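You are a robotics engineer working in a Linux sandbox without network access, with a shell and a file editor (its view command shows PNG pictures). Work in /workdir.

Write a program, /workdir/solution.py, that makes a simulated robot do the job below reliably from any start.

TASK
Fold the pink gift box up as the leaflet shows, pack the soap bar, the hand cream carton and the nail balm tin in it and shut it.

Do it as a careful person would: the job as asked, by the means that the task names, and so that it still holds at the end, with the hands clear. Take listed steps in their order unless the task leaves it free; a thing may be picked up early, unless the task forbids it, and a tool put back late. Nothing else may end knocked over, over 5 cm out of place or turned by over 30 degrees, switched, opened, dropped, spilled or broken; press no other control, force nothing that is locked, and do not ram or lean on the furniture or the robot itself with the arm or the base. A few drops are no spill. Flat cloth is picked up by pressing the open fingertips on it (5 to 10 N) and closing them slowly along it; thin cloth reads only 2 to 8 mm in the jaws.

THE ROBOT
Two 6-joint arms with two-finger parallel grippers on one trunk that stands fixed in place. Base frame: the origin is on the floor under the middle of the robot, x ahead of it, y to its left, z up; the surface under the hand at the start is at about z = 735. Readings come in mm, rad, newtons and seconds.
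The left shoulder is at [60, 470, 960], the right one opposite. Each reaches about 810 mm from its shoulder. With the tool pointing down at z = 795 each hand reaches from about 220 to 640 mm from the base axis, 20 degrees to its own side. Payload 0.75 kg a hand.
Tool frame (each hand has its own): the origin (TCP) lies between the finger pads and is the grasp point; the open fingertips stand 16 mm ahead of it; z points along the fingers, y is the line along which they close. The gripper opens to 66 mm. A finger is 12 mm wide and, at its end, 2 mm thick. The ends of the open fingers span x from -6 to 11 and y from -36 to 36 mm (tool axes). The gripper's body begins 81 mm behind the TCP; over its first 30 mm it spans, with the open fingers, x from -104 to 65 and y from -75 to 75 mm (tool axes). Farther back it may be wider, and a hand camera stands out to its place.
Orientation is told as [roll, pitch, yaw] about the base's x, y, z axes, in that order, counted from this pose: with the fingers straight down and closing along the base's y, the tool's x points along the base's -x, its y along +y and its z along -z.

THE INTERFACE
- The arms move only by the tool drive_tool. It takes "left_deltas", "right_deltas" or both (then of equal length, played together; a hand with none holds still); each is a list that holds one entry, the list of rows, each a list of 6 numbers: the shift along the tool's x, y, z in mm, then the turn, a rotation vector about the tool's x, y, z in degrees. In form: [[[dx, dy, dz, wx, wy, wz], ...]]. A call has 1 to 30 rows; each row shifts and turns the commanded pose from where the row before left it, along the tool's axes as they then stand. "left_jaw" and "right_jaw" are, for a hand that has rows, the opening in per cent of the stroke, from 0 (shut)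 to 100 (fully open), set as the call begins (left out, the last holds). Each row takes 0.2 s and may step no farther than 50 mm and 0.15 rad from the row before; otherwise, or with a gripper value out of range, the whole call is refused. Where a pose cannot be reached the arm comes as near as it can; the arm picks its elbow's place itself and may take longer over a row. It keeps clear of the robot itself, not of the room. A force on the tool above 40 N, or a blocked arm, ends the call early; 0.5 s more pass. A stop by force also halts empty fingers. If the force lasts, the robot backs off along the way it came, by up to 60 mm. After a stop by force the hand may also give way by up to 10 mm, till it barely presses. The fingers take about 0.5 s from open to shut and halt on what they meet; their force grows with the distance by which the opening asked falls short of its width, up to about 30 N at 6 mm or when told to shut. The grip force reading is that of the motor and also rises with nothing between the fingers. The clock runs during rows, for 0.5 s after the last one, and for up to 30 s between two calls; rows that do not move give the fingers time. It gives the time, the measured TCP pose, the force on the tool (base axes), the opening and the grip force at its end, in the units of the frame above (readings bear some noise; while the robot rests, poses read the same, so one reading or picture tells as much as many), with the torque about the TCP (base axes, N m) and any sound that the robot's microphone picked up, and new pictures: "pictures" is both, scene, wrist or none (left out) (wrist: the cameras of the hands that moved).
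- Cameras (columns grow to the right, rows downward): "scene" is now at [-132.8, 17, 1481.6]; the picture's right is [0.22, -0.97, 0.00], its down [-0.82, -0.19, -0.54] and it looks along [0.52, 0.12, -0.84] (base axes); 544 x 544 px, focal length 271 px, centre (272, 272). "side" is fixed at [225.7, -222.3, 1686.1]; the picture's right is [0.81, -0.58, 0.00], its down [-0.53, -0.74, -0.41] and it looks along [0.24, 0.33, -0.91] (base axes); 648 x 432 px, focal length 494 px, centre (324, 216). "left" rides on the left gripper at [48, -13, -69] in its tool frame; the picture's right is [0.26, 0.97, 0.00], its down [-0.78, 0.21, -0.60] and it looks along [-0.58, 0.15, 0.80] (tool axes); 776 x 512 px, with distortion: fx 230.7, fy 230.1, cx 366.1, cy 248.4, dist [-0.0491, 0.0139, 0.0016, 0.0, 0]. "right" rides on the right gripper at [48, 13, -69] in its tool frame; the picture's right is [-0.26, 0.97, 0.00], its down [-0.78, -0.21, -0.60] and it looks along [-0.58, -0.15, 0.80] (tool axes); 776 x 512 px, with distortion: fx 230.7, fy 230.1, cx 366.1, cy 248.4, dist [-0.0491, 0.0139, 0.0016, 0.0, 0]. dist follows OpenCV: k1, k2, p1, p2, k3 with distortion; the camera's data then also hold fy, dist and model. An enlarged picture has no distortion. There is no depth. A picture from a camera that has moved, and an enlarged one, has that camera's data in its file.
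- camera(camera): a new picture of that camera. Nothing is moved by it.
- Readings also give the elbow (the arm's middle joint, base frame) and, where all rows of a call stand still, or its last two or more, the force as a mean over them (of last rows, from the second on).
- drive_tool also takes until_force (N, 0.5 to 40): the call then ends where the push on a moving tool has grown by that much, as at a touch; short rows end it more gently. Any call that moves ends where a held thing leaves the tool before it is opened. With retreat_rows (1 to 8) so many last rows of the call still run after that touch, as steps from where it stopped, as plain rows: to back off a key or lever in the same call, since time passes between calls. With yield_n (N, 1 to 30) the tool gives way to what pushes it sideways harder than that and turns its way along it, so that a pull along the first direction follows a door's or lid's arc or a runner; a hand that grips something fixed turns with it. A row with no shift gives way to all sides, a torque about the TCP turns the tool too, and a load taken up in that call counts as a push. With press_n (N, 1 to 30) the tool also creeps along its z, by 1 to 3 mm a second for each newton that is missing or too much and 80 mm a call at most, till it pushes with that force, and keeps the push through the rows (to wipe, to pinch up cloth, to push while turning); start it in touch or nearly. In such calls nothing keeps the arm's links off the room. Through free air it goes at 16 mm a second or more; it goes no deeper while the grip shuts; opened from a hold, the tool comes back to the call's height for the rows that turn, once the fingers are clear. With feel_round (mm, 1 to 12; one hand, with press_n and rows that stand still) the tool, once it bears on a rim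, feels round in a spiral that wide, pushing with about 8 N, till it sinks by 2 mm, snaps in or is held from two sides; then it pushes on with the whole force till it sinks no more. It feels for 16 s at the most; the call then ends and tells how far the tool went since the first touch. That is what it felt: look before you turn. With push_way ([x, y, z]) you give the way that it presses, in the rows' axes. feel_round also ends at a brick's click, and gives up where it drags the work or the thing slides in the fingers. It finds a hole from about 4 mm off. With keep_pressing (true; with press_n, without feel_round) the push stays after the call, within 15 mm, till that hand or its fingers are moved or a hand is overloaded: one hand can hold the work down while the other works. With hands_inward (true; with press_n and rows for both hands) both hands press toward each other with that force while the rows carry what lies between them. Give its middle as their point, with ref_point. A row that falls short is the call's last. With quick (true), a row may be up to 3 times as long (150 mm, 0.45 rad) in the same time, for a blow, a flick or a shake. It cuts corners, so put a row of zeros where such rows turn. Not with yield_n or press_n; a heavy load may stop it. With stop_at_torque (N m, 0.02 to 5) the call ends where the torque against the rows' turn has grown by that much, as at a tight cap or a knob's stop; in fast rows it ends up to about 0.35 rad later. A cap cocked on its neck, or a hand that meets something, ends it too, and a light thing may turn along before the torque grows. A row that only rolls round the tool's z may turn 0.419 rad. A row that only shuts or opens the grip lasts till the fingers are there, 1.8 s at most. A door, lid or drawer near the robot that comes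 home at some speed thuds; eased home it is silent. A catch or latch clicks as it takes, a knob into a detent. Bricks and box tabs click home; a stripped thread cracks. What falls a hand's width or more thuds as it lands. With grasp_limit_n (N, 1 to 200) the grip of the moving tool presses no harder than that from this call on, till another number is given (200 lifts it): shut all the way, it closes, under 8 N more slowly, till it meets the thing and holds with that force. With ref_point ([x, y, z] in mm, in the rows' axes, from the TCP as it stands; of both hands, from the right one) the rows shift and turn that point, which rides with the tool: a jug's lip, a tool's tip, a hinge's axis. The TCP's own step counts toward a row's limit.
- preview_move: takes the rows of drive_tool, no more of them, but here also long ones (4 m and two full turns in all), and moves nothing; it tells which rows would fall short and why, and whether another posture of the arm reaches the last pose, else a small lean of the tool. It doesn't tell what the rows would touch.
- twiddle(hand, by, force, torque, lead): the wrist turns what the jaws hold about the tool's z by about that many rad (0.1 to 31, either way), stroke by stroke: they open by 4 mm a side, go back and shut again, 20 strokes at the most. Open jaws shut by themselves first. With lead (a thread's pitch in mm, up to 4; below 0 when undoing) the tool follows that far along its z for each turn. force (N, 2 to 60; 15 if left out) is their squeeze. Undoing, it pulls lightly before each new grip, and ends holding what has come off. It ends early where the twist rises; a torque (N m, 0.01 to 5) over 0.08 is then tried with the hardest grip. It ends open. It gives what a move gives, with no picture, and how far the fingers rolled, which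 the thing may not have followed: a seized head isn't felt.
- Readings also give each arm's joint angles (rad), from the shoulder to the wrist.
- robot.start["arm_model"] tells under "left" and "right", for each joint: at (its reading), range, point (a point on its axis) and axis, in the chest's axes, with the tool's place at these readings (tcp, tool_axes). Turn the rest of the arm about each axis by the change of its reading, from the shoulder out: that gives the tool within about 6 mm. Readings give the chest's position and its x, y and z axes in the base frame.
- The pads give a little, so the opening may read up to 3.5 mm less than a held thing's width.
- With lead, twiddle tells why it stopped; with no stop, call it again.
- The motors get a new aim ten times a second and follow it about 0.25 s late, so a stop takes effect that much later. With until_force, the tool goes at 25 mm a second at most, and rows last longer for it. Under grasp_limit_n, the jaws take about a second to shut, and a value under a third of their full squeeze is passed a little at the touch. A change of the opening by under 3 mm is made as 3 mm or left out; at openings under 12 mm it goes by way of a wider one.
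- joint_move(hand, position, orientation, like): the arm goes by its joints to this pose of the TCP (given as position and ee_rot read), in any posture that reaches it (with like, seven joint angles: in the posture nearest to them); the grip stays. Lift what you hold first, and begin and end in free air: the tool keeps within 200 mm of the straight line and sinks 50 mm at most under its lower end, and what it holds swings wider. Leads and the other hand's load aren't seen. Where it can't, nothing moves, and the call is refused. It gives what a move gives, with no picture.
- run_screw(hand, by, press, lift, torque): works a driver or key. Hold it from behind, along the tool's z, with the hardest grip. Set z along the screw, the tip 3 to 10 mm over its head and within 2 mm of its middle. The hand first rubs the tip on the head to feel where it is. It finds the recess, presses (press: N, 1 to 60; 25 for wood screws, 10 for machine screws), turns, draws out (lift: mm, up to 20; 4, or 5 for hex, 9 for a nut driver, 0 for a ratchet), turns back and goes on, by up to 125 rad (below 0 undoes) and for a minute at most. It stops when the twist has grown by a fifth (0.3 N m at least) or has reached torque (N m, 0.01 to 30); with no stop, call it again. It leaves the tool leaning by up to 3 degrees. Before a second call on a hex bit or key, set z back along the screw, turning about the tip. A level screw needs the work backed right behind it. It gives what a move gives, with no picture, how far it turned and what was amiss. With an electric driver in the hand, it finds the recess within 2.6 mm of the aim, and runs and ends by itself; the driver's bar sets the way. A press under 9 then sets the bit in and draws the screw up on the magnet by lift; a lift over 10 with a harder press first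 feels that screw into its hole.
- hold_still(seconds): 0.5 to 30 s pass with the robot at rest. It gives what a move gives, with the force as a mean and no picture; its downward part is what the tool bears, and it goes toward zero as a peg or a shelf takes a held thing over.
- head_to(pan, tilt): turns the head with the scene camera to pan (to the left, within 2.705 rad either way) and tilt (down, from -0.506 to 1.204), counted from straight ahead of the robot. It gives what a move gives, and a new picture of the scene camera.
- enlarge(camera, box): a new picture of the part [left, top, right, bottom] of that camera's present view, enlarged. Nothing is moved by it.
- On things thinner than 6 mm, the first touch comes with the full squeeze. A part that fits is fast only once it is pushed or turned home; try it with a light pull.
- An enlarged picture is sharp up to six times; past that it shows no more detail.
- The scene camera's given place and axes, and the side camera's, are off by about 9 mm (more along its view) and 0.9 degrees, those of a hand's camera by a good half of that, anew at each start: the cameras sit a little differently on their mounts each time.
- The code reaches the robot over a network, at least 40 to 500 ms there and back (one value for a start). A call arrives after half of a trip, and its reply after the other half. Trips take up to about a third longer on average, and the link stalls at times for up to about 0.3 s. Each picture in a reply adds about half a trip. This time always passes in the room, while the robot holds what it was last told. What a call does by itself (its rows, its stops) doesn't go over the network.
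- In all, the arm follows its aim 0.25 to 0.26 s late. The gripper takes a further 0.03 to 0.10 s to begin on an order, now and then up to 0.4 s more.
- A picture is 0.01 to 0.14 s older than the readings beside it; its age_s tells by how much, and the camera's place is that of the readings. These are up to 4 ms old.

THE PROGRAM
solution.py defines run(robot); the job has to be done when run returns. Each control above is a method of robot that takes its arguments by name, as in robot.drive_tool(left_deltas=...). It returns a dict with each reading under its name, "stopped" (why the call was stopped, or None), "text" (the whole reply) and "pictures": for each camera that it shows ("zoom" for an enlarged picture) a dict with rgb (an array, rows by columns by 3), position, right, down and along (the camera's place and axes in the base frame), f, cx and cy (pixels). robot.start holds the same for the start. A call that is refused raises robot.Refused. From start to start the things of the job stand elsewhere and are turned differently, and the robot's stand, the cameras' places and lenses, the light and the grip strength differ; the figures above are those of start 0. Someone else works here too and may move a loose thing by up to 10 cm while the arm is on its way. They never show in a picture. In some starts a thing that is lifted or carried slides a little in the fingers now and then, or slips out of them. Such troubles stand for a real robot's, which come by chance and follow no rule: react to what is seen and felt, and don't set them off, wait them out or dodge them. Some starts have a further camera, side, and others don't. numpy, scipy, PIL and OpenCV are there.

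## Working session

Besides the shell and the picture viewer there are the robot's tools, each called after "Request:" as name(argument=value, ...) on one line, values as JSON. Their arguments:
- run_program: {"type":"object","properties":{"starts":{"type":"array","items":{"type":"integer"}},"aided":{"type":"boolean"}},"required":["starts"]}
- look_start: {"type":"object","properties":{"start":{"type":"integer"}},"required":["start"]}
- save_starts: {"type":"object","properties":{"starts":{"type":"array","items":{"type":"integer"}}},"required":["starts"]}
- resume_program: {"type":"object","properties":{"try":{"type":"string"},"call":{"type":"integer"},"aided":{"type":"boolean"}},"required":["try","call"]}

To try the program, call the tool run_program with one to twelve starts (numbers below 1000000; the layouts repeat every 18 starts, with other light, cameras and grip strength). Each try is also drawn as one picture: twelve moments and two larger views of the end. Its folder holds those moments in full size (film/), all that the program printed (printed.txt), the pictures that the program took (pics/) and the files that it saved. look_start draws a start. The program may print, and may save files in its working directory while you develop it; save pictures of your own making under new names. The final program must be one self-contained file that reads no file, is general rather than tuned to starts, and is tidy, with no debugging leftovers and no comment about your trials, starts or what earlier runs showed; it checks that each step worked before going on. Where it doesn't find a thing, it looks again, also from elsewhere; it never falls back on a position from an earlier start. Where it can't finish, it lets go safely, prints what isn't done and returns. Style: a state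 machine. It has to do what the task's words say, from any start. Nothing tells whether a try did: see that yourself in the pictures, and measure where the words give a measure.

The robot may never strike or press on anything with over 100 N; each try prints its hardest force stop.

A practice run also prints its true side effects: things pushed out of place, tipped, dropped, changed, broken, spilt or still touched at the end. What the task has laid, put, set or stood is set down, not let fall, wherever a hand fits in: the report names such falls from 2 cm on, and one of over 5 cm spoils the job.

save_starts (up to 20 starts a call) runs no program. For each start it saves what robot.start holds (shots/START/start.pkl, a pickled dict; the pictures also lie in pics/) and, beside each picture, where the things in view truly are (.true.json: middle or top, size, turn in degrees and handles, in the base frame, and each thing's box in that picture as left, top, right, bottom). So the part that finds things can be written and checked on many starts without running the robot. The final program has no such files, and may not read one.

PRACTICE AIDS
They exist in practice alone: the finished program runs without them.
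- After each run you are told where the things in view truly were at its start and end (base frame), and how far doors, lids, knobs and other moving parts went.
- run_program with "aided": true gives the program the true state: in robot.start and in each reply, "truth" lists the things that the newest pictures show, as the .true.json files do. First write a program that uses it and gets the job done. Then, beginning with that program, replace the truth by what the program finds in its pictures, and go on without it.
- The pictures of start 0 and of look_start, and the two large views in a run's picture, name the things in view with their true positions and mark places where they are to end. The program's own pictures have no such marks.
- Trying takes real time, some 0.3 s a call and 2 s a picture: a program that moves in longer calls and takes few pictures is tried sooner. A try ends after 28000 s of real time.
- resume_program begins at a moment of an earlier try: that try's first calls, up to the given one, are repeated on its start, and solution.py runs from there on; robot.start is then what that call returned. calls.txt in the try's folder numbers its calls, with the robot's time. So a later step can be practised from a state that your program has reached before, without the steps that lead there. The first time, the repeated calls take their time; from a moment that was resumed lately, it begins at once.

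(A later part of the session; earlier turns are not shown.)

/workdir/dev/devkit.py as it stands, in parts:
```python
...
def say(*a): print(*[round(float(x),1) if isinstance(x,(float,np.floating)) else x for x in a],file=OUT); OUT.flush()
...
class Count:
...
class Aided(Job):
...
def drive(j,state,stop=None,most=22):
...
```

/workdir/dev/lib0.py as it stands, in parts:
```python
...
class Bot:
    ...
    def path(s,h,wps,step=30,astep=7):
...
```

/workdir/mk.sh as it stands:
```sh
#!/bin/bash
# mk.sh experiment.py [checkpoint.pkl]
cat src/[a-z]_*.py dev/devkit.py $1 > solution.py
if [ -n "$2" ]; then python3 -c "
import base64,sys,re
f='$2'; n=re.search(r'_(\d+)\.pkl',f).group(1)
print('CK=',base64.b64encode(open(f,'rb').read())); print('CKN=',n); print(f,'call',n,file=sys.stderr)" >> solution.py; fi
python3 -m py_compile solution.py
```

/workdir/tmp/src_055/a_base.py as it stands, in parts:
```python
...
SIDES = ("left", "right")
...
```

```bash
cd /workdir && cat src/m_job.py src/c_motion.py dev/devkit.py
```

```text
# ---------------------------------------------------------------- doing one step

FEW_STATIONS, ALL_STATIONS = ([box_pose(*station) for station in product(
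    range(267, 451, 12 * step), range(-84, 421, 16 * step), range(-172, 21, 8 * step))] for step in (2, 1))
EASY, DRAG_COST, HOPELESS = 7.0, 3.0, 40.0


class Worker(Finder):
    """Does a move where the box lies, or first drags the box to a place that suits the move better."""

    def __init__(self, robot):
        super().__init__(robot)
        self.home, self.tries, self.alarmed = None, Counter(), False

    def attempt(self, *moves):
        """Does the easiest of the moves, or a drag in its stead, and looks at the outcome."""
        cost, plans, move = min(((*self.team(move, self.carton.pose, HOPELESS), move) for move in moves),
                                key=lambda choice: choice[0])
        self.say(move.what, "costs", round(cost, 1))
        cost += HOPELESS * self.is_trapped()
        if cost > EASY and any(self.carton.angles[wall] > 60 for wall in SIDES):
            plans = self.find_station(move, FEW_STATIONS, min(cost - DRAG_COST, HOPELESS)) or plans \
                or self.find_station(move, ALL_STATIONS, HOPELESS)
        if not plans:
            raise Trouble(f"no hand can {move.what}")
        self.report(plans)
        self.tries[plans[0].move.what] += 1
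        self.guesses = [outcome.at(self.carton.pose @ outcome.pose) for outcome in plans[0].move.outcomes] + [self.carton]
        plans[0].move.perform(self, *plans)
        self.alarmed = False
        self.step_back(plans[0].arm)

    def step_back(self, first):
        self.park(first, self.other(first))
        self.look()
        if self.is_open():
            self.find_things()

    def is_open(self):
        return self.carton.angles["back"] + self.carton.angles["lid"] < 95

    def let_go(self):
        """Lets go of whatever the hands hold and backs them off; gives the higher hand."""
        arms = sorted(self.arms.values(), key=lambda arm: -arm.true_pose()(TIP)[2])
        for arm in arms:
            pose, arm.laden = arm.true_pose(), False
            if pose(TIP)[2] < TABLE + 180:
                self.move(arm, jaw=max(arm.gap + 8, 16), push=NO_PUSH, rest=3, grasp_limit_n=FULL_GRIP)
                self.move(arm, drawn_back(pose, 35).shifted(25 * UP), speed=8)
        return arms[0]

    def is_trapped(self, panels=PANELS):
        """Whether the tray lies on the blank."""
        return bool(self.tray.pose) and self.tray.solid().distance(self.carton.points(panels)) < 2

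    def pulling_free(self, stations):
        """The places that pull on the part of the blank under the tray; a hand's hold is too weak to twist it free."""
        points = self.carton.points()
        caught = points[[self.tray.solid().distances(points).argmin()]]
        grips = [side_of(wall) * HALF_X * X_AXIS for wall in SIDES if self.carton.angles[wall] > 60]
        return [place for place in stations if (cdist(place(grips), caught) > cdist(self.carton.pose(grips), caught) + 25).all()]

    def crowding(self, points, margin):
        """For each fixture and for the table's edge, how many of the points come within the margin."""
        return np.array([(fixture.distances(points) < margin).sum() for fixture in self.fixtures.values()]
                        + [(on_grid(self.brink, points[points[:, 2] < TABLE + 8]) < margin).sum()])

    def find_station(self, move, stations, limit):
        """The plan for dragging the box to a near place where the move costs less than the limit."""
        points, best, patience = self.box.points()[::3], [], 150
        tray = self.carton.pose.inv() @ self.tray.pose if self.is_trapped() else None
        stations = self.pulling_free(stations) if tray else stations
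        twists = np.reshape([self.home.twist_to(place) for place in stations], (-1, 6))
        tolls = (twists[:, :3] ** 2).sum(1) / 130 ** 2 + 0.7 * twists[:, 5] ** 2
        for i in np.argsort(tolls):
            toll, place = tolls[i], stations[i]
            if toll >= limit or not patience:
                break
            if self.free(place(points[::8])) < 8 or self.crowding(place(points), 8).any():
                continue
            patience -= bool(best)
            cost = toll + self.team(move, place, limit - toll)[0]
            lane = cost < limit and self.find_lane(points, place)
            if lane:
                extra, plans = self.team(drag(self.box, lane, tray), self.carton.pose, min(HOPELESS, (limit - cost) / 0.2))
                if plans:
                    limit, best = cost + 0.2 * extra - 0.7, plans
                    self.say("station", xyy(place), round(toll, 1), round(cost - toll, 1), round(extra, 1), len(stations))
        return best

    def find_lane(self, points, goal):
        """Places in the box frame that lead to the goal, along which the box runs into nothing."""
        here = self.carton.pose
        twist, shares = here.twist_to(goal), np.linspace(0, 1, 11)
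        for hub, haste in product((60, 220, -100), (1, 2.5, 0.4)):
            hub = hub * Y_AXIS
            lane = [tool_pose(here(hub) + (goal(hub) - here(hub)) * share, rot(twist[3:] * share ** haste) @ here.R, hub)
                    for share in shares]
            if (np.diff([self.crowding(place(points), 4) for place in lane], axis=0) <= 0).all():
                return [here.inv() @ place for place in lane]
        return None

    def approach(self, plan, load=()):
        """Takes a hand to the start of a plan. The plan follows the box if that has shifted a little meanwhile."""
        self.travel(plan.arm, plan.path[0], None if len(load) else plan.way.gaps[0], load)
        tracker = plan.move.in_sight and self.tracker(self.carton)
        if tracker and len(tracker.features(self.carton)[0]) > 70:
            found = tracker.refine(tracker.slide(self.carton), [])
            shift = np.linalg.norm((found.pose @ plan.way.poses[1]).p - plan.poses[1].p)
            self.hovered(tracker, found, shift)
            if shift < 8 and tracker.agreement(found) > 0.45:
                self.carton = max((self.carton, found), key=tracker.score)
            elif not self.alarmed:
                self.alarmed = True
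                raise Trouble("the box is no longer where it was")
        plan.place = self.carton.pose
        return plan.poses


# ---------------------------------------------------------------- the job

EARS = [f"{side} {end} ear" for side in SIDES for end in ("front", "back")]
WINGS = [f"{side} wing" for side in SIDES]


class Job(Worker):
    """The states of the job. Each does one step and returns the next state; it moves on once its result is seen."""

    def short(self, names, angle):
        return [name for name in names if self.carton.angles[name] < angle]

    def survey(self):
        for arm in self.arms.values():
            arm.mount = find_mount(self.robot.start["pictures"][arm.side], arm.sign)[0]
            arm.errors = np.zeros_like(arm.errors)
        self.park(*self.arms.values())
        self.head_error = Pose()
        self.turn_head(0.05, 0.92)
        view = self.zoom(vec(560, 120, TABLE), 640)
        self.carton = Carton(find_blank(view)[0])
        self.fixtures["easel"] = Solid(find_easel(view)[0](EASEL))
        if not self.calibrate():
            raise Trouble("the cameras don't agree on the blank")
        self.home = self.carton.pose
        view = self.zoom(vec(560, 120, TABLE), 640)
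        self.fixtures["easel"] = Solid(find_easel(view)[0](EASEL))
        self.brink, self.head.grey = find_brink(view), find_grey(view)
        self.find_things()
        return self.fold_side_walls

    def fold_side_walls(self):
        walls = self.short(SIDES, 78)
        if not walls:
            return self.fold_ears
        free = [wall for wall in walls if not self.is_trapped([wall, wall + " front ear", wall + " back ear"])]
        self.attempt(*[Fold(self.box, wall, 150, 27.5) for wall in free or walls])
        return self.fold_side_walls

    def fold_ears(self):
        ears = self.short(EARS, 78)
        if not ears:
            return self.fold_front_wall
        self.attempt(*[Lead.swivel(self.box, ear, 148) for ear in ears])
        return self.fold_ears

    def fold_front_wall(self):
        angles = self.carton.angles
        if angles["front"] == 90 and (self.clicks or self.tries["roll the front wall in"] > 2):
            return self.fold_back_wall
        if angles["front"] < 22:
            self.attempt(Lead.tip_forward(self.box, 66))
        elif angles["rim"] + angles["inner"] < 25:
            self.attempt(Curl(self.box))
        else:
            self.attempt(Roll(self.box))
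        return self.fold_front_wall

    def fold_back_wall(self):
        if self.carton.angles["floor"] > 25:
            return self.fold_wings_and_flap
        self.attempt(Lead.rock("fold the back wall", self.box, 86, 42))
        return self.fold_back_wall

    def fold_wings_and_flap(self):
        moves = [Fold(self.box, wing, 162, 34) for wing in self.short(WINGS, 88)] \
            or [Fold(self.box, flap, 112, 22) for flap in self.short(["flap"], 56)]
        if not moves:
            return self.set_upright
        self.attempt(*moves)
        return self.fold_wings_and_flap

    def set_upright(self):
        if not self.carton.angles["floor"]:
            return self.pack_gifts
        self.attempt(Lead.rock("set the box upright", self.box, 0))
        return self.set_upright

    def is_packed(self, gift):
        """Whether a gift lies in the box, clear of where the lid's wings and flap go, as far as that could be mended."""
        if not gift.seat:
            return False
        corners = gift.seat(gift.corners)[:, :2]
        return np.abs(corners - np.clip(corners, *FLOOR_SPACE)).max() < 3.5 or self.tries["shift the " + gift.name] > 1

    def pack_gifts(self):
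        for gift in self.gifts:
            if not gift.seen:
                self.seek(gift)
        gift = next((gift for gift in self.gifts if not self.is_packed(gift)), None)
        if not gift:
            return self.shut_lid
        self.tries["shift the " + gift.name] += bool(gift.seat)
        packed = [Solid(other.seat(other.corners)) for other in self.gifts if other.seat and other is not gift]
        shunned = self.carton.pose(inside_points(self.box, packed))
        picks = sorted((self.team(Pick(gift, side, shunned), gift.pose) for side in SIDES), key=lambda pick: pick[0])
        self.say("picks", [(float(round(cost, 1)), plans and (plans[0].arm.side, plans[0].way.pitch)) for cost, plans in picks])
        moves = [Place(self.box, gift, plans[0], packed) for cost, plans in picks if cost < picks[0][0] + 3]
        if not moves:
            raise Trouble(f"no hand reaches the {gift.name}")
        self.attempt(*moves)
        return self.pack_gifts

    def shut_lid(self):
        self.attempt(Shut(self.box))
        if self.is_open():
            return self.pack_gifts
        return self.shut_lid if self.short(["back", "lid"], 82) else None


STEPS = {"survey": "finding the things", "fold_side_walls": "the side walls", "fold_ears": "the ears",
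         "fold_front_wall": "the front wall", "fold_back_wall": "the back wall", "fold_wings_and_flap": "the lid's wings and flap",
         "set_upright": "setting the box upright", "pack_gifts": "packing the gifts", "shut_lid": "shutting the lid"}
MOST_VISITS, MOST_TROUBLES = 30, 7


def run(robot):
    job = Job(robot)
    state, trouble, visits, troubles = job.survey, None, Counter(), Counter()
    while state and visits[state] < MOST_VISITS and troubles[state] < MOST_TROUBLES:
        visits[state] += 1
        try:
            if trouble and state != job.survey:
                job.step_back(job.let_go())
            state, trouble = state(), None
        except (Trouble, robot.Refused) as error:
            trouble = error
            troubles[state] += 1
    if state:
        with suppress(Trouble, robot.Refused):
            first = job.let_go()
            job.park(first, job.other(first))
        left = list(STEPS.values())[list(STEPS).index(state.__name__):]
        print(f"Not done: {', '.join(left)} ({trouble or 'a step kept failing'}).")
    else:
        print("The box is folded, packed and shut.")


# ---------------------------------------------------------------- motion

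JOINT_PACE = vec(1.6, 1.6, 1.3, 0.8, 0.8, 0.8)


def tool_pose(point, R, at=TIP):
    """The tool pose that puts the tool's point `at` on `point`."""
    return Pose(np.asarray(point, float) - R @ at, R)


class Motion:
    """Turns paths of true tool poses into the robot's rows."""

    def __init__(self, robot):
        self.robot = robot
        self.arms = {side: Arm(side, robot.start) for side in SIDES}
        self.clicks = 0

    def note(self, reply):
        self.clicks += str(reply.get("heard", "")).count("click")
        for arm in self.arms.values():
            arm.read(reply)
        return reply

    def line(self, arm, poses, speed, q=None):
        """Joint readings along straight pieces through the poses, `speed` mm a row at the fingertips."""
        q = arm.q_goal if q is None else q
        here, path = arm.true_pose(q), []
        for goal in poses:
            start, end, w = here(TIP), goal(TIP), rotvec(goal.R @ here.R.T)
            count = int(max(1, np.ceil(np.linalg.norm(end - start) / speed), np.ceil(np.linalg.norm(w) * 200 / max(speed, 10))))
            for share in np.arange(1, count + 1) / count:
                q, miss = arm.solve(tool_pose(start + (end - start) * share, rot(w * share) @ here.R), q)
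                if miss > 3:
                    raise Trouble(f"the {arm.side} hand can't reach {np.round(end)}")
                path.append(q)
            here = goal
        return path

    def play(self, arm, path, push=None, jaw=None, rest=1, free=False, **options):
        """Runs a joint path; `push` is a force in N, or one for each row. A free move teaches how the arm droops."""
        pushes = np.atleast_2d(arm.push if push is None else push)
        count = max(len(path), len(pushes)) + rest
        path = list(path) + [path[-1] if len(path) else arm.q_goal] * (count - len(path))
        aims = arm.aims(path, np.vstack([pushes, np.repeat(pushes[-1:], count - len(pushes), 0)]))
        if jaw is not None:
            options[arm.side + "_jaw"] = float(np.clip(100 * jaw / FULL_GAP, 0, 100))
        while aims:
            rows, marks = self.rows(arm, aims)
            reply = self.note(self.robot.drive_tool(**{arm.side + "_deltas": [rows]}, **options))
            halt = reply["stopped"] or ("out of reach" in reply["text"] and "a pose was out of reach")
            if halt and "left the tool" not in halt:
                arm.rebase(arm.reading)
                raise Trouble(f"the {arm.side} hand was stopped: {halt}")
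            if halt:
                row = re.search(r"row (\d+)", halt)
                marks = [0] + marks[:int(row.group(1)) - 1] if row else marks
                arm.aim = arm.reading
                if arm.laden:
                    arm.rebase(arm.reading)
                    raise Trouble(f"the {arm.side} hand has lost its load")
            aims = aims[marks[-1]:]
        if free and not arm.push.any():
            arm.learn_droop(0.5)

    @staticmethod
    def rows(arm, aims):
        """One call's rows toward the aims, and how many aims are reached after each row."""
        rows, marks, done = [], [], 0
        while len(rows) < 30 and done < len(aims):
            step, back = arm.aim.twist_to(aims[done]), arm.aim.R.T
            parts = 1 + int(max(np.linalg.norm(step[:3]) / 48, np.linalg.norm(step[3:]) / 0.145))
            rows.append((np.r_[back @ step[:3], np.degrees(back @ step[3:])] / parts).tolist())
            arm.aim = arm.aim.nudged(step / parts)
            done += parts == 1
            marks.append(done)
        return rows, marks

    def move(self, arm, *poses, speed=20, free=False, **options):
        """Moves the tool in straight pieces through the poses."""
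        path = self.line(arm, poses, speed)
        if free and path and speed > 8:
            last = path[-2] if len(path) > 1 else arm.q_goal
            path[-1:] = [last + (path[-1] - last) * share for share in (0.55, 0.85, 1.0)]
        self.play(arm, path, free=free, **options)

    def press(self, arm, force):
        self.play(arm, [], np.linspace(arm.push, -force * UP, 3))

    def wait(self, seconds):
        self.note(self.robot.hold_still(seconds=seconds))

    def settle(self, arm, goal, within=1.2, tries=4):
        """Corrects a free hand until its fingertips read close to the goal."""
        q = arm.solve(goal, arm.q)[0]
        for _ in range(tries):
            if np.linalg.norm(arm.true_pose()(TIP) - goal(TIP)) < within:
                break
            arm.q_goal = arm.q.copy()
            self.play(arm, [(q + arm.q) / 2, q], free=True)


import pickle,time,traceback
np.set_printoptions(suppress=True,linewidth=200,precision=1)
OUT=open('out.txt','w')
def say(*a): print(*[round(float(x),1) if isinstance(x,(float,np.floating)) else x for x in a],file=OUT); OUT.flush()
Motion.say=lambda s,*a:None if a[0]=='search' and float(a[-1])>0.35 and s.robot.n>60 else say(*a)
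NAMES={'pink gift box '+k:v for k,v in {'left side':'left','right side':'right','front wall':'front','wall top':'rim','inner wall':'inner','back wall':'back','lid':'lid','lid flap':'flap','left lid wing':'left wing','right lid wing':'right wing','left front ear':'left front ear','right front ear':'right front ear','left back ear':'left back ear','right back ear':'right back ear'}.items()}
def xyy(p): return np.r_[p.p[:2],bearing_of(p.R[:,0])]
def brief(ang): return ' '.join(f"{''.join(w[0] for w in k.split()) if ' ' in k else k[:3]}={ang[k]:.0f}" for k in PANELS if abs(ang.get(k,0))>1.5)
class Count:
    def __init__(s,r,n=0): s._r=r; s.n=n; s.start=r.start; s.Refused=r.Refused; s.last=r.start; s.T={t['name']:t for t in r.start.get('truth',[])}; s.clock=0
    def __getattr__(s,k):
        f=getattr(s._r,k)
        def g(**kw):
            s.n+=1; r=s.last=f(**kw); s.clock=r.get('clock',s.clock)
            s.T.update({t['name']:t for t in r.get('truth') or []})
            if r.get('heard'): say('SOUND',s.n,r['heard'])
            if r.get('stopped') or 'out of reach' in r.get('text',''): say('HALT',s.n,r['stopped'],[l for l in r['text'].split('\n') if 'reach' in l])
            return r
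        return g
def _plain(o,memo,skip=('robot','reply','rgb','smooth','light','pink')):
    if isinstance(o,dict): return {'__d':[(_plain(k,memo,skip),_plain(v,memo,skip)) for k,v in o.items()]}
    if isinstance(o,(list,tuple)): return type(o)(_plain(v,memo,skip) for v in o)
    if type(o).__name__ in globals() and hasattr(o,'__dict__') and not isinstance(o,np.ndarray):
        if id(o) in memo: return {'__r':id(o)}
        memo[id(o)]=1
        return {'__c':type(o).__name__,'id':id(o),'v':_plain({k:v for k,v in o.__dict__.items() if k not in skip},memo,skip)}
    return o
def _build(o,memo):
    if isinstance(o,dict):
        if '__d' in o: return {_build(k,memo):_build(v,memo) for k,v in o['__d']}
        if '__r' in o: return memo[o['__r']]
        x=memo[o['id']]=object.__new__(globals()[o['__c']]); x.__dict__.update(_build(o['v'],memo)); return x
    if isinstance(o,(list,tuple)): return type(o)(_build(v,memo) for v in o)
    return o
def dump(m,name):
    import zlib
    open(f'ck_{name}_{m.robot.n}.pkl','wb').write(zlib.compress(pickle.dumps(_plain({k:(np.uint8(np.minimum(v,40)) if k=='brink' else v) for k,v in m.__dict__.items() if k not in('robot','reply')},{}))))
def resume(cls,robot):
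    import base64,zlib
    m=cls.__new__(cls); m.__dict__.update(_build(pickle.loads(zlib.decompress(base64.b64decode(CK))),{})); m.robot=Count(robot,CKN); m.tries=Counter(m.tries); m.tally=[]; return m
def keep(name,view,extra=None):
    d={k:getattr(view,k) for k in('focal','centre','dist')}; d.update(p=view.pose.p,R=view.pose.R,png=cv2.imencode('.png',view.rgb)[1],extra=extra)
    open(name+'.pkl','wb').write(pickle.dumps(d))
def report(s,plans):
    s.what=plans[0].move.what; s.tally=getattr(s,'tally',[])+[s.what]
    if s.tally.count(s.what)>(12 if 'move the box'==s.what else 4 if isinstance(plans[0].move,Fold) else 2): raise RuntimeError('too many tries')
    for p in plans: say('  ',s.robot.n,'t=%d'%s.robot.clock,'cpu=%d'%time.process_time(),p.move.what,p.arm.side,p.cost+p.tightness,{k:v for k,v in p.way.__dict__.items() if np.isscalar(v) and k!='effort'},p.way.poses[1](TIP).round().astype(int),p.way.poses[1].R[:2,2])
Motion.report=report
Motion.measured=Motion.probe=Motion.seen=lambda s,*a:None
def why(j,move,place,n=2):
    say('why',move.what,'squeeze',j.free(place(move.swept)))
    for side in move.sides:
        arm=j.arms[side]; costs,paths,elbows=j.reach(move,place,arm); rows=[]
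        for i in np.argsort(costs)[:min(150,np.isfinite(costs).sum())]:
            p=Plan(arm,move,move.ways[i],place,paths[i],elbows[i],costs[i]); T=[]
            for pose,gap,bulk,st in zip(p.way.poses,p.way.gaps,p.bulk,move.stages):
                fa=bulk[-7:]
                T.append([pose(BODY_POINTS)[:,2].min()-6,j.free((place@pose)(hand_points(round(gap))),move.meets)-4,j.free(fa)-FOREARM+5,hand_distance(pose,gap,st.shunned)*2-2,hand_distance(pose,gap,st.everything,False)-4,cdist(fa,place(st.everything[::8])).min(initial=120)-FOREARM])
            rows.append((np.min(T),p,np.array(T)))
        say(' ',side,'reachable',np.isfinite(costs).sum(),'of',len(costs))
        for r,p,T in sorted(rows,key=lambda x:-x[0])[:n]: say('   ',p.cost,p.way.poses[1](TIP),p.way.poses[1].R[:,2],'table,fix,forefix,finger,body,fore',T.min(0),T.argmin(0))
def truth_carton(T,old):
    ang={NAMES[n]:t['now'] for n,t in T.items() if n in NAMES}; b=T.get('pink gift box')
    c=Carton(Pose(),{**old.angles,**ang}); obs=[]
    if b: c.angles['floor']=c.angles['back'] if b['tilt']>10 and abs(b['tilt']-c.angles['back'])<4 else 0
    for n,t in T.items():
        k=NAMES.get(n,'')
        if k in('front','back','lid','left','right') or 'ear' in k:
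            o=np.array(PANELS[k][3]); obs.append((c.frame(k)(vec(*(o.min(0)+o.max(0))/2,0)),vec(*t['centre'])))
    if len(obs)<2: return c.at(old.pose)
    A,B=np.array(obs).swapaxes(0,1)
    return c.at(box_pose(*least_squares(lambda x:(box_pose(*x)(A)-B)[:,:2].ravel(),xyy(old.pose)).x))
def truth_of(reply): return {t['name']:t for t in reply.get('truth') or []}
def probe(s,arm,*tag):
    gap,force=arm.gap,s.carton.pose.R.T@arm.force
    s.robot.camera(camera=arm.side)
    T=truth_of(s.robot.last); b=T.get('pink gift box'); inv=s.carton.pose.inv()@s.M
    say('    ',*tag,'gap',gap,'F',force,'|',b and (inv(b['centre']),b['tilt']),brief({NAMES[n]:t['now'] for n,t in T.items() if n in NAMES}),
        [(n[:4],(arm.true_pose().inv()@s.M)(t['centre']),round((t['yaw']-bearing_of(arm.true_pose().R[:,1]))%180-90),t['tilt']) for n,t in T.items() if 'gift' not in n and np.linalg.norm(s.M(t['centre'])-arm.true_pose().p)<60])
class Aided(Job):
    M=None
    def probe(s,arm,*tag):
        row=['    ',*tag,'gap',arm.gap,'F',s.carton.pose.R.T@arm.force]
        if tag[0] in('ajar','ready','in','off'):
            snap(s,tag[0],(0,0,60),150); T=truth_of(s.robot.last)
            if T: c=truth_carton(T,s.carton.at(s.M.inv()@s.carton.pose)); row=['    ',tag[0],brief({k:c.angles[k] for k in('back','lid','flap','left wing','right wing')}),xyy(s.carton.pose.inv()@s.M@c.pose),(s.carton.pose.inv()@arm.true_pose())(TIP)]
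        say(*row)
    def shot(s,view,name,**extra):
        keep(f'{name}_{s.robot.n:04d}',view,dict(T=truth_of(s.robot.last),M=(s.M.p,s.M.R),balls=[s.bulk(a) for a in s.arms.values()],box=(xyy(s.carton.pose),s.carton.angles),**extra))
    def seen(s,t,best,guesses):
        T=truth_of(s.robot.last)
        if s.M is None: s.M=s.carton.pose@truth_carton(T,s.carton).pose.inv()
        s.shot(t.view,'look',what=getattr(s,'what',''),guesses=[(xyy(g.pose),g.angles) for g in guesses],best=(xyy(best.pose),best.angles))
        true=truth_carton(T,best.at(s.M.inv()@best.pose)); true=true.at(s.M@true.pose)
        say('  -> moved',xyy(guesses[0].pose.inv()@best.pose),'%.2f'%t.agreement(best),brief({k:v for k,v in best.angles.items() if abs(v-guesses[-1].angles[k])>3}),*(['| err',xyy(true.pose.inv()@best.pose),brief({k:d for k in PANELS if abs(d:=best.angles[k]-true.angles[k])>3})] if T else []))
    def hovered(s,t,found,shift):
        s.shot(t.view,'hover',what=s.what); T=truth_of(s.robot.last); true=s.M@truth_carton(T,found.at(s.M.inv()@found.pose)).pose
        if shift>1.2 or t.agreement(found)<0.7: say('    hover',len(t.features(found)[0]),'%.2f'%t.agreement(found),xyy(s.carton.pose.inv()@found.pose),'err',xyy(true.inv()@found.pose))
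    def measured(s,g,view,guess,fits):
        t=truth_of(s.robot.last).get(g.name); M=s.M or Pose(); hand=view.size[0]>600
        if s.M: s.shot(view,'gift',name_=g.name,guess=(guess.p,guess.R),stance=g.stance,laden=any(a.laden for a in s.arms.values()))
        sh,st,p=max(fits,key=lambda f:f[0])
        say('     hand' if hand else '     scene',g.name[:4],*['%.2f'%f[0] for f in fits[:2]],*(['in box',xyy(s.carton.pose.inv()@p)] if s.is_in_box(p) else []),*(['moved',(guess.inv()@p).p] if hand else []),
            *(['err',p((0,0,g.size[2]/2))-M(t['centre']),0 if g.round else (xyy(p)[2]-xyy(M)[2]-t['yaw']+90)%180-90,t['tilt']] if t else []))
def drive(j,state,stop=None,most=22):
    count={}; trouble=None
    while state and state.__name__!=stop:
        n=state.__name__; count[n]=count.get(n,0)+1
        if n!='survey' and not trouble: dump(j,n)
        if count[n]>most: say('GIVING UP in',n); return
        try:
            if trouble and n!='survey': j.step_back(j.let_go())
            state,trouble=state(),None
            if n=='survey': j.look()
        except (Trouble,j.robot.Refused) as e:
            say('TROUBLE',j.robot.n,e); count[n]+=4; trouble=e
    say('END',j.robot.n,j.robot.clock,time.process_time())
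def whyteam(j,move,place):
    say('at',xyy(place))
    for side in move.sides:
        arm=j.arms[side]; works=[p for p in j.rank(move,place,arm) if j.tightness(p)<99]
        for h,sl in move.helpers if works else ():
            hs=[p for p in j.rank(h,place,j.other(arm)) if j.tightness(p)<99]
            b=max([(apart(p.bulk,w.bulk[sl]),p,w) for p in hs for w in works[:12]],key=lambda k:k[0],default=None)
            say(' ',side,'works',len(works),min(w.cost+w.tightness for w in works),h.what,len(hs),b and (round(b[0],1),b[1].way.poses[1](TIP),b[1].way.poses[1].R[:,2],round(b[1].cost,1),b[2].way.poses[1].R[:,2]))
        if not works: say(' ',side,'no work; ranked',len(j.rank(move,place,arm)))
View.grey=1.0; Thing.fallen=False
def snap(j,name,spot=(0,-80,40),reach=130):
    cv2.imwrite(f'snap_{j.robot.n:04d}_{name}.png',j.zoom(j.carton.pose(spot),reach).rgb[...,::-1])
```

```bash
cd /workdir && cat > dev/e6.py <<'E'
def run(robot):
    j=Aided(Count(robot))
    try: drive(j,j.survey,'fold_ears')
    except Exception: say(traceback.format_exc()[-300:])
E
python3 - <<'E'
import sys
sys.path.insert(0,'dev'); from sub import sub
sub('dev/devkit.py',"""            if r.get('heard')""","""            for sd in SIDES:
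                if np.linalg.norm(r.get(sd+'_wrist_force',0))>32: say('FORCE',s.n,sd,np.array(r[sd+'_wrist_force']))
            if r.get('heard')""")
E
cat dev/e1.py; ./mk.sh dev/e6.py; cat src/b_arm.py
```

```text
def run(robot):
    j=Aided(Count(robot))
    try: drive(j,j.survey)
    except Exception: say(traceback.format_exc()[-900:])


# ---------------------------------------------------------------- arms

TIP = vec(3.5, 0, 16)
WRIST = vec(0, 0, -100)
FULL_GAP = 66.0
JOINTS = [0, 1, 3, 4, 5, 6]
STIFFNESS = vec(250, 250, 230, 50, 120, 30) * 1000.0
FRICTION_LAG = vec(2.9, 13, 7, 2.5, 3.5, 2.3) / 1000.0
SHOULDER_FRICTION = 13.0
ERROR_SPREAD = np.r_[[0.03] * 6, [8.0] * 3, [0.006] * 3, [0.004] * 4, [0.6] * 3, [0.005] * 3]


class Arm:
    """Kinematics of one arm, the errors of its readings and the friction lag of its joints."""

    def __init__(self, side, start):
        model = start["arm_model"][side]
        chest = Pose(start["chest position"], np.array(start["chest axes"]).T)
        self.side = side
        self.sign = 1 if side == "left" else -1
        self.zero = np.array(model["at"])[JOINTS]
        self.limits = np.array(model["range"])[JOINTS]
        self.pivots = chest(np.array(model["point"])[JOINTS])
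        self.axes = unit(np.array(model["axis"])[JOINTS] @ chest.R.T)
        self.tool = chest @ Pose(model["tcp"], Rotation.from_matrix(np.array(model["tool_axes"]).T).as_matrix())
        self.errors = np.zeros(len(ERROR_SPREAD))
        self.mount = self.lens = None
        self.droop = np.zeros(6)
        self.laden = False
        self.read(start)
        self.rebase(self.reading)

    def read(self, reply):
        self.q = np.array(reply[self.side + "_joint angles"])[JOINTS]
        R = Rotation.from_euler("xyz", reply[self.side + "_ee_rot"]).as_matrix() @ TOOL_DOWN
        self.reading = Pose(reply[self.side + "_position"], R)
        self.gap = reply[self.side + "_finger_gap"]
        self.force = np.array(reply[self.side + "_wrist_force"])

    def rebase(self, aim):
        """Takes note of the pose from which the next rows count."""
        self.aim = aim
        self.q_goal = self.q.copy()
        self.heading = np.zeros(6)
        self.push = np.zeros(3)

    def frames(self, q):
        R, t = np.eye(3), np.zeros(3)
        pivots, axes = np.empty((6, 3)), np.empty((6, 3))
        for i in range(6):
            pivots[i], axes[i] = R @ self.pivots[i] + t, R @ self.axes[i]
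            step = rot(self.axes[i] * (q[i] - self.zero[i]))
            t = t + R @ (self.pivots[i] - step @ self.pivots[i])
            R = R @ step
        return Pose(t, R) @ self.tool, pivots, axes

    def jacobian(self, q):
        pose, pivots, axes = self.frames(q)
        return pose, np.vstack([np.cross(axes, pose.p - pivots).T, axes.T])

    def true_pose(self, q=None, errors=None):
        """Where the tool is at these joint readings, after offsets, sag and the stand's shift."""
        q = self.q if q is None else q
        errors = self.errors if errors is None else errors
        pose, pivots, axes = self.frames(q)
        weight_at = pivots[5] * 0.9 + 0.1 * pose.p
        levers = np.cross(weight_at - pivots[1:5], -UP)
        sag = (levers * axes[1:5]).sum(1) / vec(150, 150, 50, 50)
        pose = self.frames(q + errors[:6] + np.r_[0, errors[12:16] * sag, 0])[0]
        stand = rot(errors[9:12])
        return Pose(self.pivots[1] + errors[6:9] + stand @ (pose.p - self.pivots[1]), stand @ pose.R)

    def camera_pose(self, q=None, errors=None):
        errors = self.errors if errors is None else errors
        return self.true_pose(q, errors) @ self.mount.nudged(errors[16:])

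    def solve(self, goal, q, true=True):
        """Joint readings for a pose, and by how many mm they miss it."""
        weights = vec(1, 1, 1, 200, 200, 200)
        q = np.array(q, float)
        for _ in range(40):
            pose, J = self.jacobian(q)
            miss = (self.true_pose(q) if true else pose).twist_to(goal) * weights
            if np.abs(miss).max() < 0.03:
                break
            J = J * weights[:, None]
            step = np.linalg.solve(J.T @ J + 4 * np.eye(6), J.T @ miss)
            q = np.clip(q + step * min(1, 0.4 / np.abs(step).max()), self.limits[:, 0], self.limits[:, 1])
        return q, np.linalg.norm(miss)

    def postures(self, p, R):
        """Closed form for many true poses: readings for both bends of the wrist, the wrist's distance, the elbow."""
        upper, fore = self.pivots[2] - self.pivots[1], self.pivots[4] - self.pivots[2]
        a, b = np.linalg.norm(upper), np.linalg.norm(fore)
        ahead0 = unit((upper + fore) * (1, 1, 0))
        bearing0 = np.arctan2(ahead0[1], ahead0[0])
        upper0, fore0 = np.arctan2(upper[2], upper @ ahead0), np.arctan2(fore[2], fore @ ahead0)
        stand = rot(self.errors[9:12])
        R = stand.T @ R
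        d = (p - self.pivots[1] - self.errors[6:9]) @ stand - np.linalg.norm(self.tool.p - self.pivots[4]) * R[..., 2]
        span = np.linalg.norm(d, axis=-1)
        bearing, rise = np.arctan2(d[..., 1], d[..., 0]), np.arcsin(d[..., 2] / span)
        upper = rise + np.arccos(np.clip((a * a + span ** 2 - b * b) / (2 * a * span), -1, 1))
        fore = rise - np.arccos(np.clip((b * b + span ** 2 - a * a) / (2 * b * span), -1, 1))

        def forearm(bearing, rise):
            ahead = np.stack([np.cos(bearing) * np.cos(rise), np.sin(bearing) * np.cos(rise), np.sin(rise)], -1)
            left = np.stack([-np.sin(bearing), np.cos(bearing), 0 * bearing], -1)
            return np.stack([ahead, left, np.cross(ahead, left)], -2)
        straight = forearm(bearing0, fore0) @ self.frames(np.r_[self.zero[:3], 0, 0, 0])[0].R
        M = forearm(bearing, fore) @ R @ straight.T
        q = np.stack([self.zero[0] - self.sign * (bearing - bearing0), self.zero[1] - (upper - upper0),
                      self.zero[2] - (fore - upper) + (fore0 - upper0),
                      -self.sign * np.arctan2(M[..., 1, 0], -M[..., 2, 0]), np.arccos(np.clip(M[..., 0, 0], -1, 1)),
                      -self.sign * np.arctan2(M[..., 0, 1], M[..., 0, 2])], -1)
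        q = np.stack([q, q * vec(1, 1, 1, 1, -1, 1) + vec(0, 0, 0, np.pi, 0, np.pi)]) - self.errors[:6]
        elbow = self.pivots[1] + a * forearm(bearing, upper)[..., 0, :]
        return (q + np.pi) % (2 * np.pi) - np.pi, span, elbow

    def aims(self, path, pushes):
        """Poses to command, which lead the path by the friction lag and press with the given forces."""
        aims = []
        for q, push in zip(path, pushes):
            moving = np.abs(q - self.q_goal) > 0.0008
            self.heading = np.where(moving, np.sign(q - self.q_goal), self.heading)
            self.q_goal = np.where(moving, q, self.q_goal)
            pose, J = self.jacobian(q)
            lag = FRICTION_LAG * vec(1, 0.034 * np.linalg.norm((pose(WRIST) - self.pivots[1])[:2]) / 13, 1, 1, 1, 1)
            if push[2] < -9 and self.heading[1] * J[2, 1] > 0:
                push = push - SHOULDER_FRICTION * UP
            torque = J[:3].T @ push + J[3:].T @ cross(pose.R @ TIP, push)
            aims.append(self.frames(q + self.heading * lag + torque / STIFFNESS)[0].nudged(self.droop))
        self.q_goal, self.push = np.array(path[-1]), np.array(pushes[-1], float)
        return aims

    def learn_droop(self, gain):
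        """After a free move: takes up a share of what the tool still misses."""
        miss = self.frames(self.q)[0].twist_to(self.frames(self.q_goal)[0])
        if np.linalg.norm(miss[:3]) < 20:
            self.droop += gain * miss * vec(1, 1, 1, 0.5, 0.5, 0.5)
```

Request:
run_program(starts=[43,44,49,56], aided=true)

```text
start 43: the program ran to its end; ended at 484 s after 239 calls; force stops 0; side effects: none; picture: runs/062_start43/film.png
truly, at the start (base frame, mm): pink gift box middle [329.0, 217.0, 736.0], turned -31.0 degrees; soap bar middle [606.0, 38.0, 749.0], turned 174.0 degrees; pink gift box inside top [330.0, 218.0, 737.0], turned -31.0 degrees; hand cream carton middle [510.0, 13.0, 749.0], turned -104.0 degrees; nail balm tin middle [587.0, -50.0, 748.0], turned 168.0 degrees; pink gift box right side middle [426.0, 160.0, 736.0], turned to -0.0 degrees (shut 90.0, open 0.0); pink gift box back wall middle [373.0, 291.0, 736.0], turned to -0.0 degrees (shut 90.0, open 0.0); pink gift box front wall middle [285.0, 144.0, 736.0], turned to -0.0 degrees (shut 90.0, open 0.0); pink gift box right back ear middle [469.0, 234.0, 736.0], turned to 0.0 degrees (shut 90.0, open 0.0); pink gift box right front ear middle [381.0, 86.0, 736.0], turned to -0.0 degrees (shut 90.0, open 0.0); pink gift box wall top middle [271.0, 119.0, 736.0], turned to -0.0 degrees (shut 90.0, open 0.0); pink gift box left side middle [233.0, 275.0, 736.0], turned to -0.0 degrees (shut 90.0, open 0.0); pink gift box inner wall middle [257.0, 95.0, 736.0], turned to -0.0 degrees (shut 90.0, open 0.0); pink gift box lid middle [415.0, 362.0, 736.0], turned to -0.0 degrees (shut 90.0, open 0.0); pink gift box left back ear middle [276.0, 347.0, 736.0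], turned to 0.0 degrees (shut 90.0, open 0.0); pink gift box right lid wing middle [504.0, 313.0, 736.0], turned to 0.0 degrees (shut 90.0, open 0.0)
truly, at the end (base frame, mm): pink gift box middle [368.0, 199.0, 736.0], turned -44.0 degrees; soap bar middle [606.0, 38.0, 749.0], turned 174.0 degrees; pink gift box inside top [369.0, 200.0, 737.0], turned -44.0 degrees; hand cream carton middle [510.0, 13.0, 749.0], turned -104.0 degrees; nail balm tin middle [587.0, -50.0, 748.0], turned 168.0 degrees; pink gift box left back ear middle [364.0, 322.0, 762.0], turned to -1.4 degrees (shut 90.0, open 0.0); pink gift box left lid wing middle [413.0, 393.0, 736.0], turned to 0.1 degrees (shut 90.0, open 0.0); pink gift box left side middle [305.0, 260.0, 762.0], turned to 86.8 degrees (shut 90.0, open 0.0); pink gift box lid middle [485.0, 320.0, 736.0], turned to -0.0 degrees (shut 90.0, open 0.0); pink gift box back wall middle [428.0, 261.0, 736.0], turned to -0.0 degrees (shut 90.0, open 0.0); pink gift box left front ear middle [245.0, 198.0, 762.0], turned to -1.3 degrees (shut 90.0, open 0.0); pink gift box lid flap middle [539.0, 376.0, 736.0], turned to 0.0 degrees (shut 90.0, open 0.0); pink gift box right back ear middle [491.0, 199.0, 762.0], turned to -0.2 degrees (shut 90.0, open 0.0); pink gift box right side middle [432.0, 138.0, 762.0], turned to 83.9 degrees (shut 90.0, open 0.0); pink gift box front wall middle [309.0, 138.0, 736.0], turned to 0.0 degrees (shut 90.0, open 0.0); pink gift box right lid wing middle [560.0, 252.0, 736.0], turned to 0.0 degrees (shut 90.0, open 0.0)
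truly, parts that move: pink gift box right side turns from 90 (shut) to 0 (open) degrees: -0 at the start, -0 to 144.4 on the way, 83.9 at the end; pink gift box back wall turns from 90 (shut) to 0 (open) degrees: -0 at the start, -0.1 to 0.1 on the way, -0 at the end; pink gift box front wall turns from 90 (shut) to 0 (open) degrees: -0 at the start, -0 to 0.1 on the way, 0 at the end; pink gift box right back ear turns from 90 (shut) to 0 (open) degrees: 0 at the start, -9.6 to 0 on the way, -0.2 at the end; pink gift box right front ear turns from 90 (shut) to 0 (open) degrees: -0 at the start, -8.7 to -0 on the way, -0.2 at the end; pink gift box wall top turns from 90 (shut) to 0 (open) degrees: -0 at the start, -0 to -0 on the way, -0 at the end; pink gift box left side turns from 90 (shut) to 0 (open) degrees: -0 at the start, -0 to 146.6 on the way, 86.8 at the end; pink gift box inner wall turns from 90 (shut) to 0 (open) degrees: -0 at the start, -0 to -0 on the way, -0 at the end

start 44: the program ran to its end; ended at 532 s after 258 calls; force stops 0; side effects: none; picture: runs/062_start44/film.png
truly, at the start (base frame, mm): pink gift box middle [326.0, 227.0, 736.0], turned -55.0 degrees; soap bar middle [534.0, 81.0, 750.0], turned -170.0 degrees; pink gift box inside top [327.0, 228.0, 737.0], turned -55.0 degrees; hand cream carton middle [449.0, 29.0, 750.0], turned -88.0 degrees; nail balm tin middle [540.0, -9.0, 749.0], turned -176.0 degrees; pink gift box back wall middle [397.0, 276.0, 736.0], turned to 0.0 degrees (shut 90.0, open 0.0); pink gift box front wall middle [256.0, 179.0, 736.0], turned to 0.0 degrees (shut 90.0, open 0.0); pink gift box left side middle [263.0, 320.0, 736.0], turned to 0.0 degrees (shut 90.0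, open 0.0); pink gift box right front ear middle [319.0, 86.0, 736.0], turned to 0.0 degrees (shut 90.0, open 0.0); pink gift box right side middle [390.0, 135.0, 736.0], turned to -0.1 degrees (shut 90.0, open 0.0); pink gift box left back ear middle [333.0, 368.0, 736.0], turned to 0.0 degrees (shut 90.0, open 0.0); pink gift box wall top middle [233.0, 163.0, 736.0], turned to -0.0 degrees (shut 90.0, open 0.0); pink gift box right back ear middle [460.0, 184.0, 736.0], turned to 0.0 degrees (shut 90.0, open 0.0); pink gift box lid middle [464.0, 323.0, 736.0], turned to 0.0 degrees (shut 90.0, open 0.0); pink gift box left front ear middle [192.0, 270.0, 736.0], turned to -0.0 degrees (shut 90.0, open 0.0); pink gift box inner wall middle [210.0, 147.0, 736.0], turned to -0.0 degrees (shut 90.0, open 0.0)
truly, at the end (base frame, mm): pink gift box middle [341.0, 322.0, 736.0], turned -95.0 degrees; soap bar middle [534.0, 78.0, 749.0], turned -169.0 degrees; pink gift box inside top [342.0, 322.0, 737.0], turned -95.0 degrees; hand cream carton middle [450.0, 25.0, 749.0], turned -87.0 degrees; nail balm tin middle [542.0, -12.0, 748.0], turned -175.0 degrees; pink gift box left side middle [348.0, 409.0, 762.0], turned to 86.3 degrees (shut 90.0, open 0.0); pink gift box left front ear middle [262.0, 420.0, 761.0], turned to -8.0 degrees (shut 90.0, open 0.0); pink gift box left back ear middle [433.0, 407.0, 761.0], turned to -8.0 degrees (shut 90.0, open 0.0); pink gift box front wall middle [256.0, 329.0, 736.0], turned to 0.0 degrees (shut 90.0, open 0.0); pink gift box wall top middle [227.0, 331.0, 736.0], turned to -0.0 degrees (shut 90.0, open 0.0); pink gift box right side middle [334.0, 235.0, 762.0], turned to 87.1 degrees (shut 90.0, open 0.0); pink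 gift box back wall middle [427.0, 315.0, 736.0], turned to 0.0 degrees (shut 90.0, open 0.0); pink gift box inner wall middle [200.0, 333.0, 736.0], turned to 0.0 degrees (shut 90.0, open 0.0); pink gift box right front ear middle [248.0, 242.0, 762.0], turned to 0.1 degrees (shut 90.0, open 0.0); pink gift box right back ear middle [419.0, 228.0, 762.0], turned to 0.1 degrees (shut 90.0, open 0.0); pink gift box left lid wing middle [520.0, 410.0, 736.0], turned to 0.0 degrees (shut 90.0, open 0.0)
truly, parts that move: pink gift box back wall turns from 90 (shut) to 0 (open) degrees: 0 at the start, 0 to 0.3 on the way, 0 at the end; pink gift box front wall turns from 90 (shut) to 0 (open) degrees: 0 at the start, 0 to 0.1 on the way, 0 at the end; pink gift box left side turns from 90 (shut) to 0 (open) degrees: 0 at the start, 0 to 147.1 on the way, 86.3 at the end; pink gift box right front ear turns from 90 (shut) to 0 (open) degrees: 0 at the start, -11.8 to 0.1 on the way, 0.1 at the end; pink gift box right side turns from 90 (shut) to 0 (open) degrees: -0.1 at the start, -0.1 to 146.6 on the way, 87.1 at the end; pink gift box left back ear turns from 90 (shut) to 0 (open) degrees: 0 at the start, -22.6 to 0 on the way, -8 at the end; pink gift box wall top turns from 90 (shut) to 0 (open) degrees: -0 at the start, -0 to -0 on the way, -0 at the end; pink gift box right back ear turns from 90 (shut) to 0 (open) degrees: 0 at the start, -12.1 to 0.5 on the way, 0.1 at the end

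start 49: the program ran to its end; ended at 553 s after 269 calls; force stops 0; side effects: none; picture: runs/062_start49/film.png
truly, at the start (base frame, mm): pink gift box middle [274.0, 149.0, 736.0], turned -81.0 degrees; soap bar middle [547.0, -81.0, 750.0], turned 82.0 degrees; pink gift box inside top [275.0, 149.0, 737.0], turned -81.0 degrees; hand cream carton middle [526.0, 16.0, 751.0], turned 164.0 degrees; nail balm tin middle [460.0, -58.0, 749.0], turned 76.0 degrees; pink gift box back wall middle [359.0, 163.0, 736.0], turned to -0.0 degrees (shut 90.0, open 0.0); pink gift box lid middle [440.0, 177.0, 736.0], turned to 0.0 degrees (shut 90.0, open 0.0); pink gift box left back ear middle [340.0, 273.0, 736.0], turned to -0.0 degrees (shut 90.0, open 0.0); pink gift box left lid wing middle [426.0, 278.0, 736.0], turned to -0.0 degrees (shut 90.0, open 0.0); pink gift box left side middle [256.0, 260.0, 736.0], turned to -0.0 degrees (shut 90.0, open 0.0); pink gift box right back ear middle [376.0, 53.0, 736.0], turned to -0.0 degrees (shut 90.0, open 0.0); pink gift box right lid wing middle [460.0, 77.0, 736.0], turned to -0.1 degrees (shut 90.0, open 0.0); pink gift box lid flap middle [516.0, 189.0, 736.0], turned to 0.0 degrees (shut 90.0, open 0.0); pink gift box right side middle [293.0, 38.0, 736.0], turned to 0.0 degrees (shut 90.0, open 0.0); pink gift box front wall middle [190.0, 135.0, 736.0], turned to 0.0 degrees (shut 90.0, open 0.0); pink gift box left front ear middle [171.0, 245.0, 736.0], turned to 0.0 degrees (shut 90.0, open 0.0)
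truly, at the end (base frame, mm): pink gift box middle [355.0, 322.0, 736.0], turned -139.0 degrees; soap bar middle [547.0, -78.0, 749.0], turned 82.0 degrees; pink gift box inside top [356.0, 321.0, 737.0], turned -139.0 degrees; hand cream carton middle [525.0, 19.0, 749.0], turned 164.0 degrees; nail balm tin middle [459.0, -55.0, 748.0], turned 76.0 degrees; pink gift box left front ear middle [368.0, 448.0, 761.0], turned to -8.7 degrees (shut 90.0, open 0.0); pink gift box left side middle [422.0, 380.0, 762.0], turned to 84.7 degrees (shut 90.0, open 0.0); pink gift box front wall middle [299.0, 387.0, 736.0], turned to 0.0 degrees (shut 90.0, open 0.0); pink gift box wall top middle [280.0, 408.0, 736.0], turned to 0.0 degrees (shut 90.0, open 0.0); pink gift box inner wall middle [262.0, 429.0, 736.0], turned to 0.0 degrees (shut 90.0, open 0.0); pink gift box right front ear middle [227.0, 323.0, 760.0], turned to -12.1 degrees (shut 90.0, open 0.0); pink gift box right side middle [288.0, 263.0, 762.0], turned to 81.1 degrees (shut 90.0, open 0.0); pink gift box left back ear middle [478.0, 317.0, 762.0], turned to -0.4 degrees (shut 90.0, open 0.0); pink gift box back wall middle [412.0, 258.0, 736.0], turned to -0.0 degrees (shut 90.0, open 0.0); pink gift box right back ear middle [343.0, 199.0, 761.0], turned to -1.2 degrees (shut 90.0, open 0.0); gift box leaflet middle [611.0, 423.0, 868.0], turned -39.0 degrees
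truly, parts that move: pink gift box back wall turns from 90 (shut) to 0 (open) degrees: -0 at the start, -0.6 to 0.1 on the way, -0 at the end; pink gift box lid turns from 90 (shut) to 0 (open) degrees: 0 at the start, -0.1 to 0.4 on the way, -0 at the end; pink gift box left back ear turns from 90 (shut) to 0 (open) degrees: -0 at the start, -8.6 to -0 on the way, -0.4 at the end; pink gift box left lid wing turns from 90 (shut) to 0 (open) degrees: -0 at the start, -0 to 0.3 on the way, 0.3 at the end; pink gift box left side turns from 90 (shut) to 0 (open) degrees: -0 at the start, -0 to 144.8 on the way, 84.7 at the end; pink gift box right back ear turns from 90 (shut) to 0 (open) degrees: -0 at the start, -11.4 to -0 on the way, -1.2 at the end; pink gift box right lid wing turns from 90 (shut) to 0 (open) degrees: -0.1 at the start, -0.9 to 0.3 on the way, 0.3 at the end; pink gift box lid flap turns from 90 (shut) to 0 (open) degrees: 0 at the start, 0 to 0.1 on the way, 0.1 at the end

start 56: the program ran to its end; ended at 472 s after 244 calls; force stops 0; side effects: none; picture: runs/062_start56/film.png
truly, at the start (base frame, mm): pink gift box middle [312.0, 28.0, 736.0], turned -80.0 degrees; soap bar middle [482.0, -274.0, 749.0], turned 122.0 degrees; pink gift box inside top [313.0, 28.0, 737.0], turned -80.0 degrees; hand cream carton middle [402.0, -216.0, 749.0], turned -156.0 degrees; nail balm tin middle [401.0, -314.0, 748.0], turned 116.0 degrees; pink gift box back wall middle [396.0, 43.0, 736.0], turned to -0.0 degrees (shut 90.0, open 0.0); gift goods tray middle [425.0, -262.0, 739.0], turned 116.0 degrees; pink gift box left side middle [291.0, 138.0, 736.0], turned to -0.0 degrees (shut 90.0, open 0.0); pink gift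 box left back ear middle [375.0, 153.0, 736.0], turned to 0.0 degrees (shut 90.0, open 0.0); pink gift box right side middle [332.0, -82.0, 736.0], turned to -0.0 degrees (shut 90.0, open 0.0); pink gift box lid middle [477.0, 58.0, 736.0], turned to -0.0 degrees (shut 90.0, open 0.0); pink gift box right back ear middle [415.0, -67.0, 736.0], turned to 0.0 degrees (shut 90.0, open 0.0); pink gift box front wall middle [227.0, 12.0, 736.0], turned to -0.0 degrees (shut 90.0, open 0.0); pink gift box wall top middle [199.0, 7.0, 736.0], turned to -0.0 degrees (shut 90.0, open 0.0); pink gift box left lid wing middle [461.0, 159.0, 736.0], turned to 0.0 degrees (shut 90.0, open 0.0); pink gift box left front ear middle [206.0, 122.0, 736.0], turned to -0.0 degrees (shut 90.0, open 0.0)
truly, at the end (base frame, mm): pink gift box middle [346.0, 6.0, 736.0], turned -78.0 degrees; soap bar middle [482.0, -274.0, 749.0], turned 122.0 degrees; pink gift box inside top [348.0, 6.0, 737.0], turned -78.0 degrees; hand cream carton middle [402.0, -216.0, 749.0], turned -156.0 degrees; nail balm tin middle [401.0, -314.0, 748.0], turned 116.0 degrees; gift goods tray middle [425.0, -262.0, 739.0], turned 116.0 degrees; pink gift box left back ear middle [410.0, 113.0, 762.0], turned to -11.3 degrees (shut 90.0, open 0.0); pink gift box right front ear middle [282.0, -103.0, 761.0], turned to -11.3 degrees (shut 90.0, open 0.0); pink gift box left side middle [328.0, 90.0, 762.0], turned to 88.7 degrees (shut 90.0, open 0.0); pink gift box left lid wing middle [492.0, 141.0, 736.0], turned to 0.0 degrees (shut 90.0, open 0.0); pink gift box right side middle [365.0, -80.0, 762.0], turned to 87.5 degrees (shut 90.0, open 0.0); pink gift box left front ear middle [243.0, 78.0, 762.0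], turned to -11.3 degrees (shut 90.0, open 0.0); pink gift box right back ear middle [448.0, -67.0, 761.0], turned to -11.4 degrees (shut 90.0, open 0.0)
truly, parts that move: pink gift box back wall turns from 90 (shut) to 0 (open) degrees: -0 at the start, -0.7 to -0 on the way, -0 at the end; pink gift box left side turns from 90 (shut) to 0 (open) degrees: -0 at the start, -0 to 149.7 on the way, 88.7 at the end; pink gift box left back ear turns from 90 (shut) to 0 (open) degrees: 0 at the start, -27.7 to 0.1 on the way, -11.3 at the end; pink gift box right side turns from 90 (shut) to 0 (open) degrees: -0 at the start, -0 to 149.5 on the way, 87.5 at the end; pink gift box lid turns from 90 (shut) to 0 (open) degrees: -0 at the start, -0 to 0.1 on the way, -0 at the end; pink gift box right back ear turns from 90 (shut) to 0 (open) degrees: 0 at the start, -27.7 to 0 on the way, -11.4 at the end; pink gift box front wall turns from 90 (shut) to 0 (open) degrees: -0 at the start, -0 to 0.1 on the way, 0 at the end; pink gift box wall top turns from 90 (shut) to 0 (open) degrees: -0 at the start, -0 to -0 on the way, -0 at the end
```

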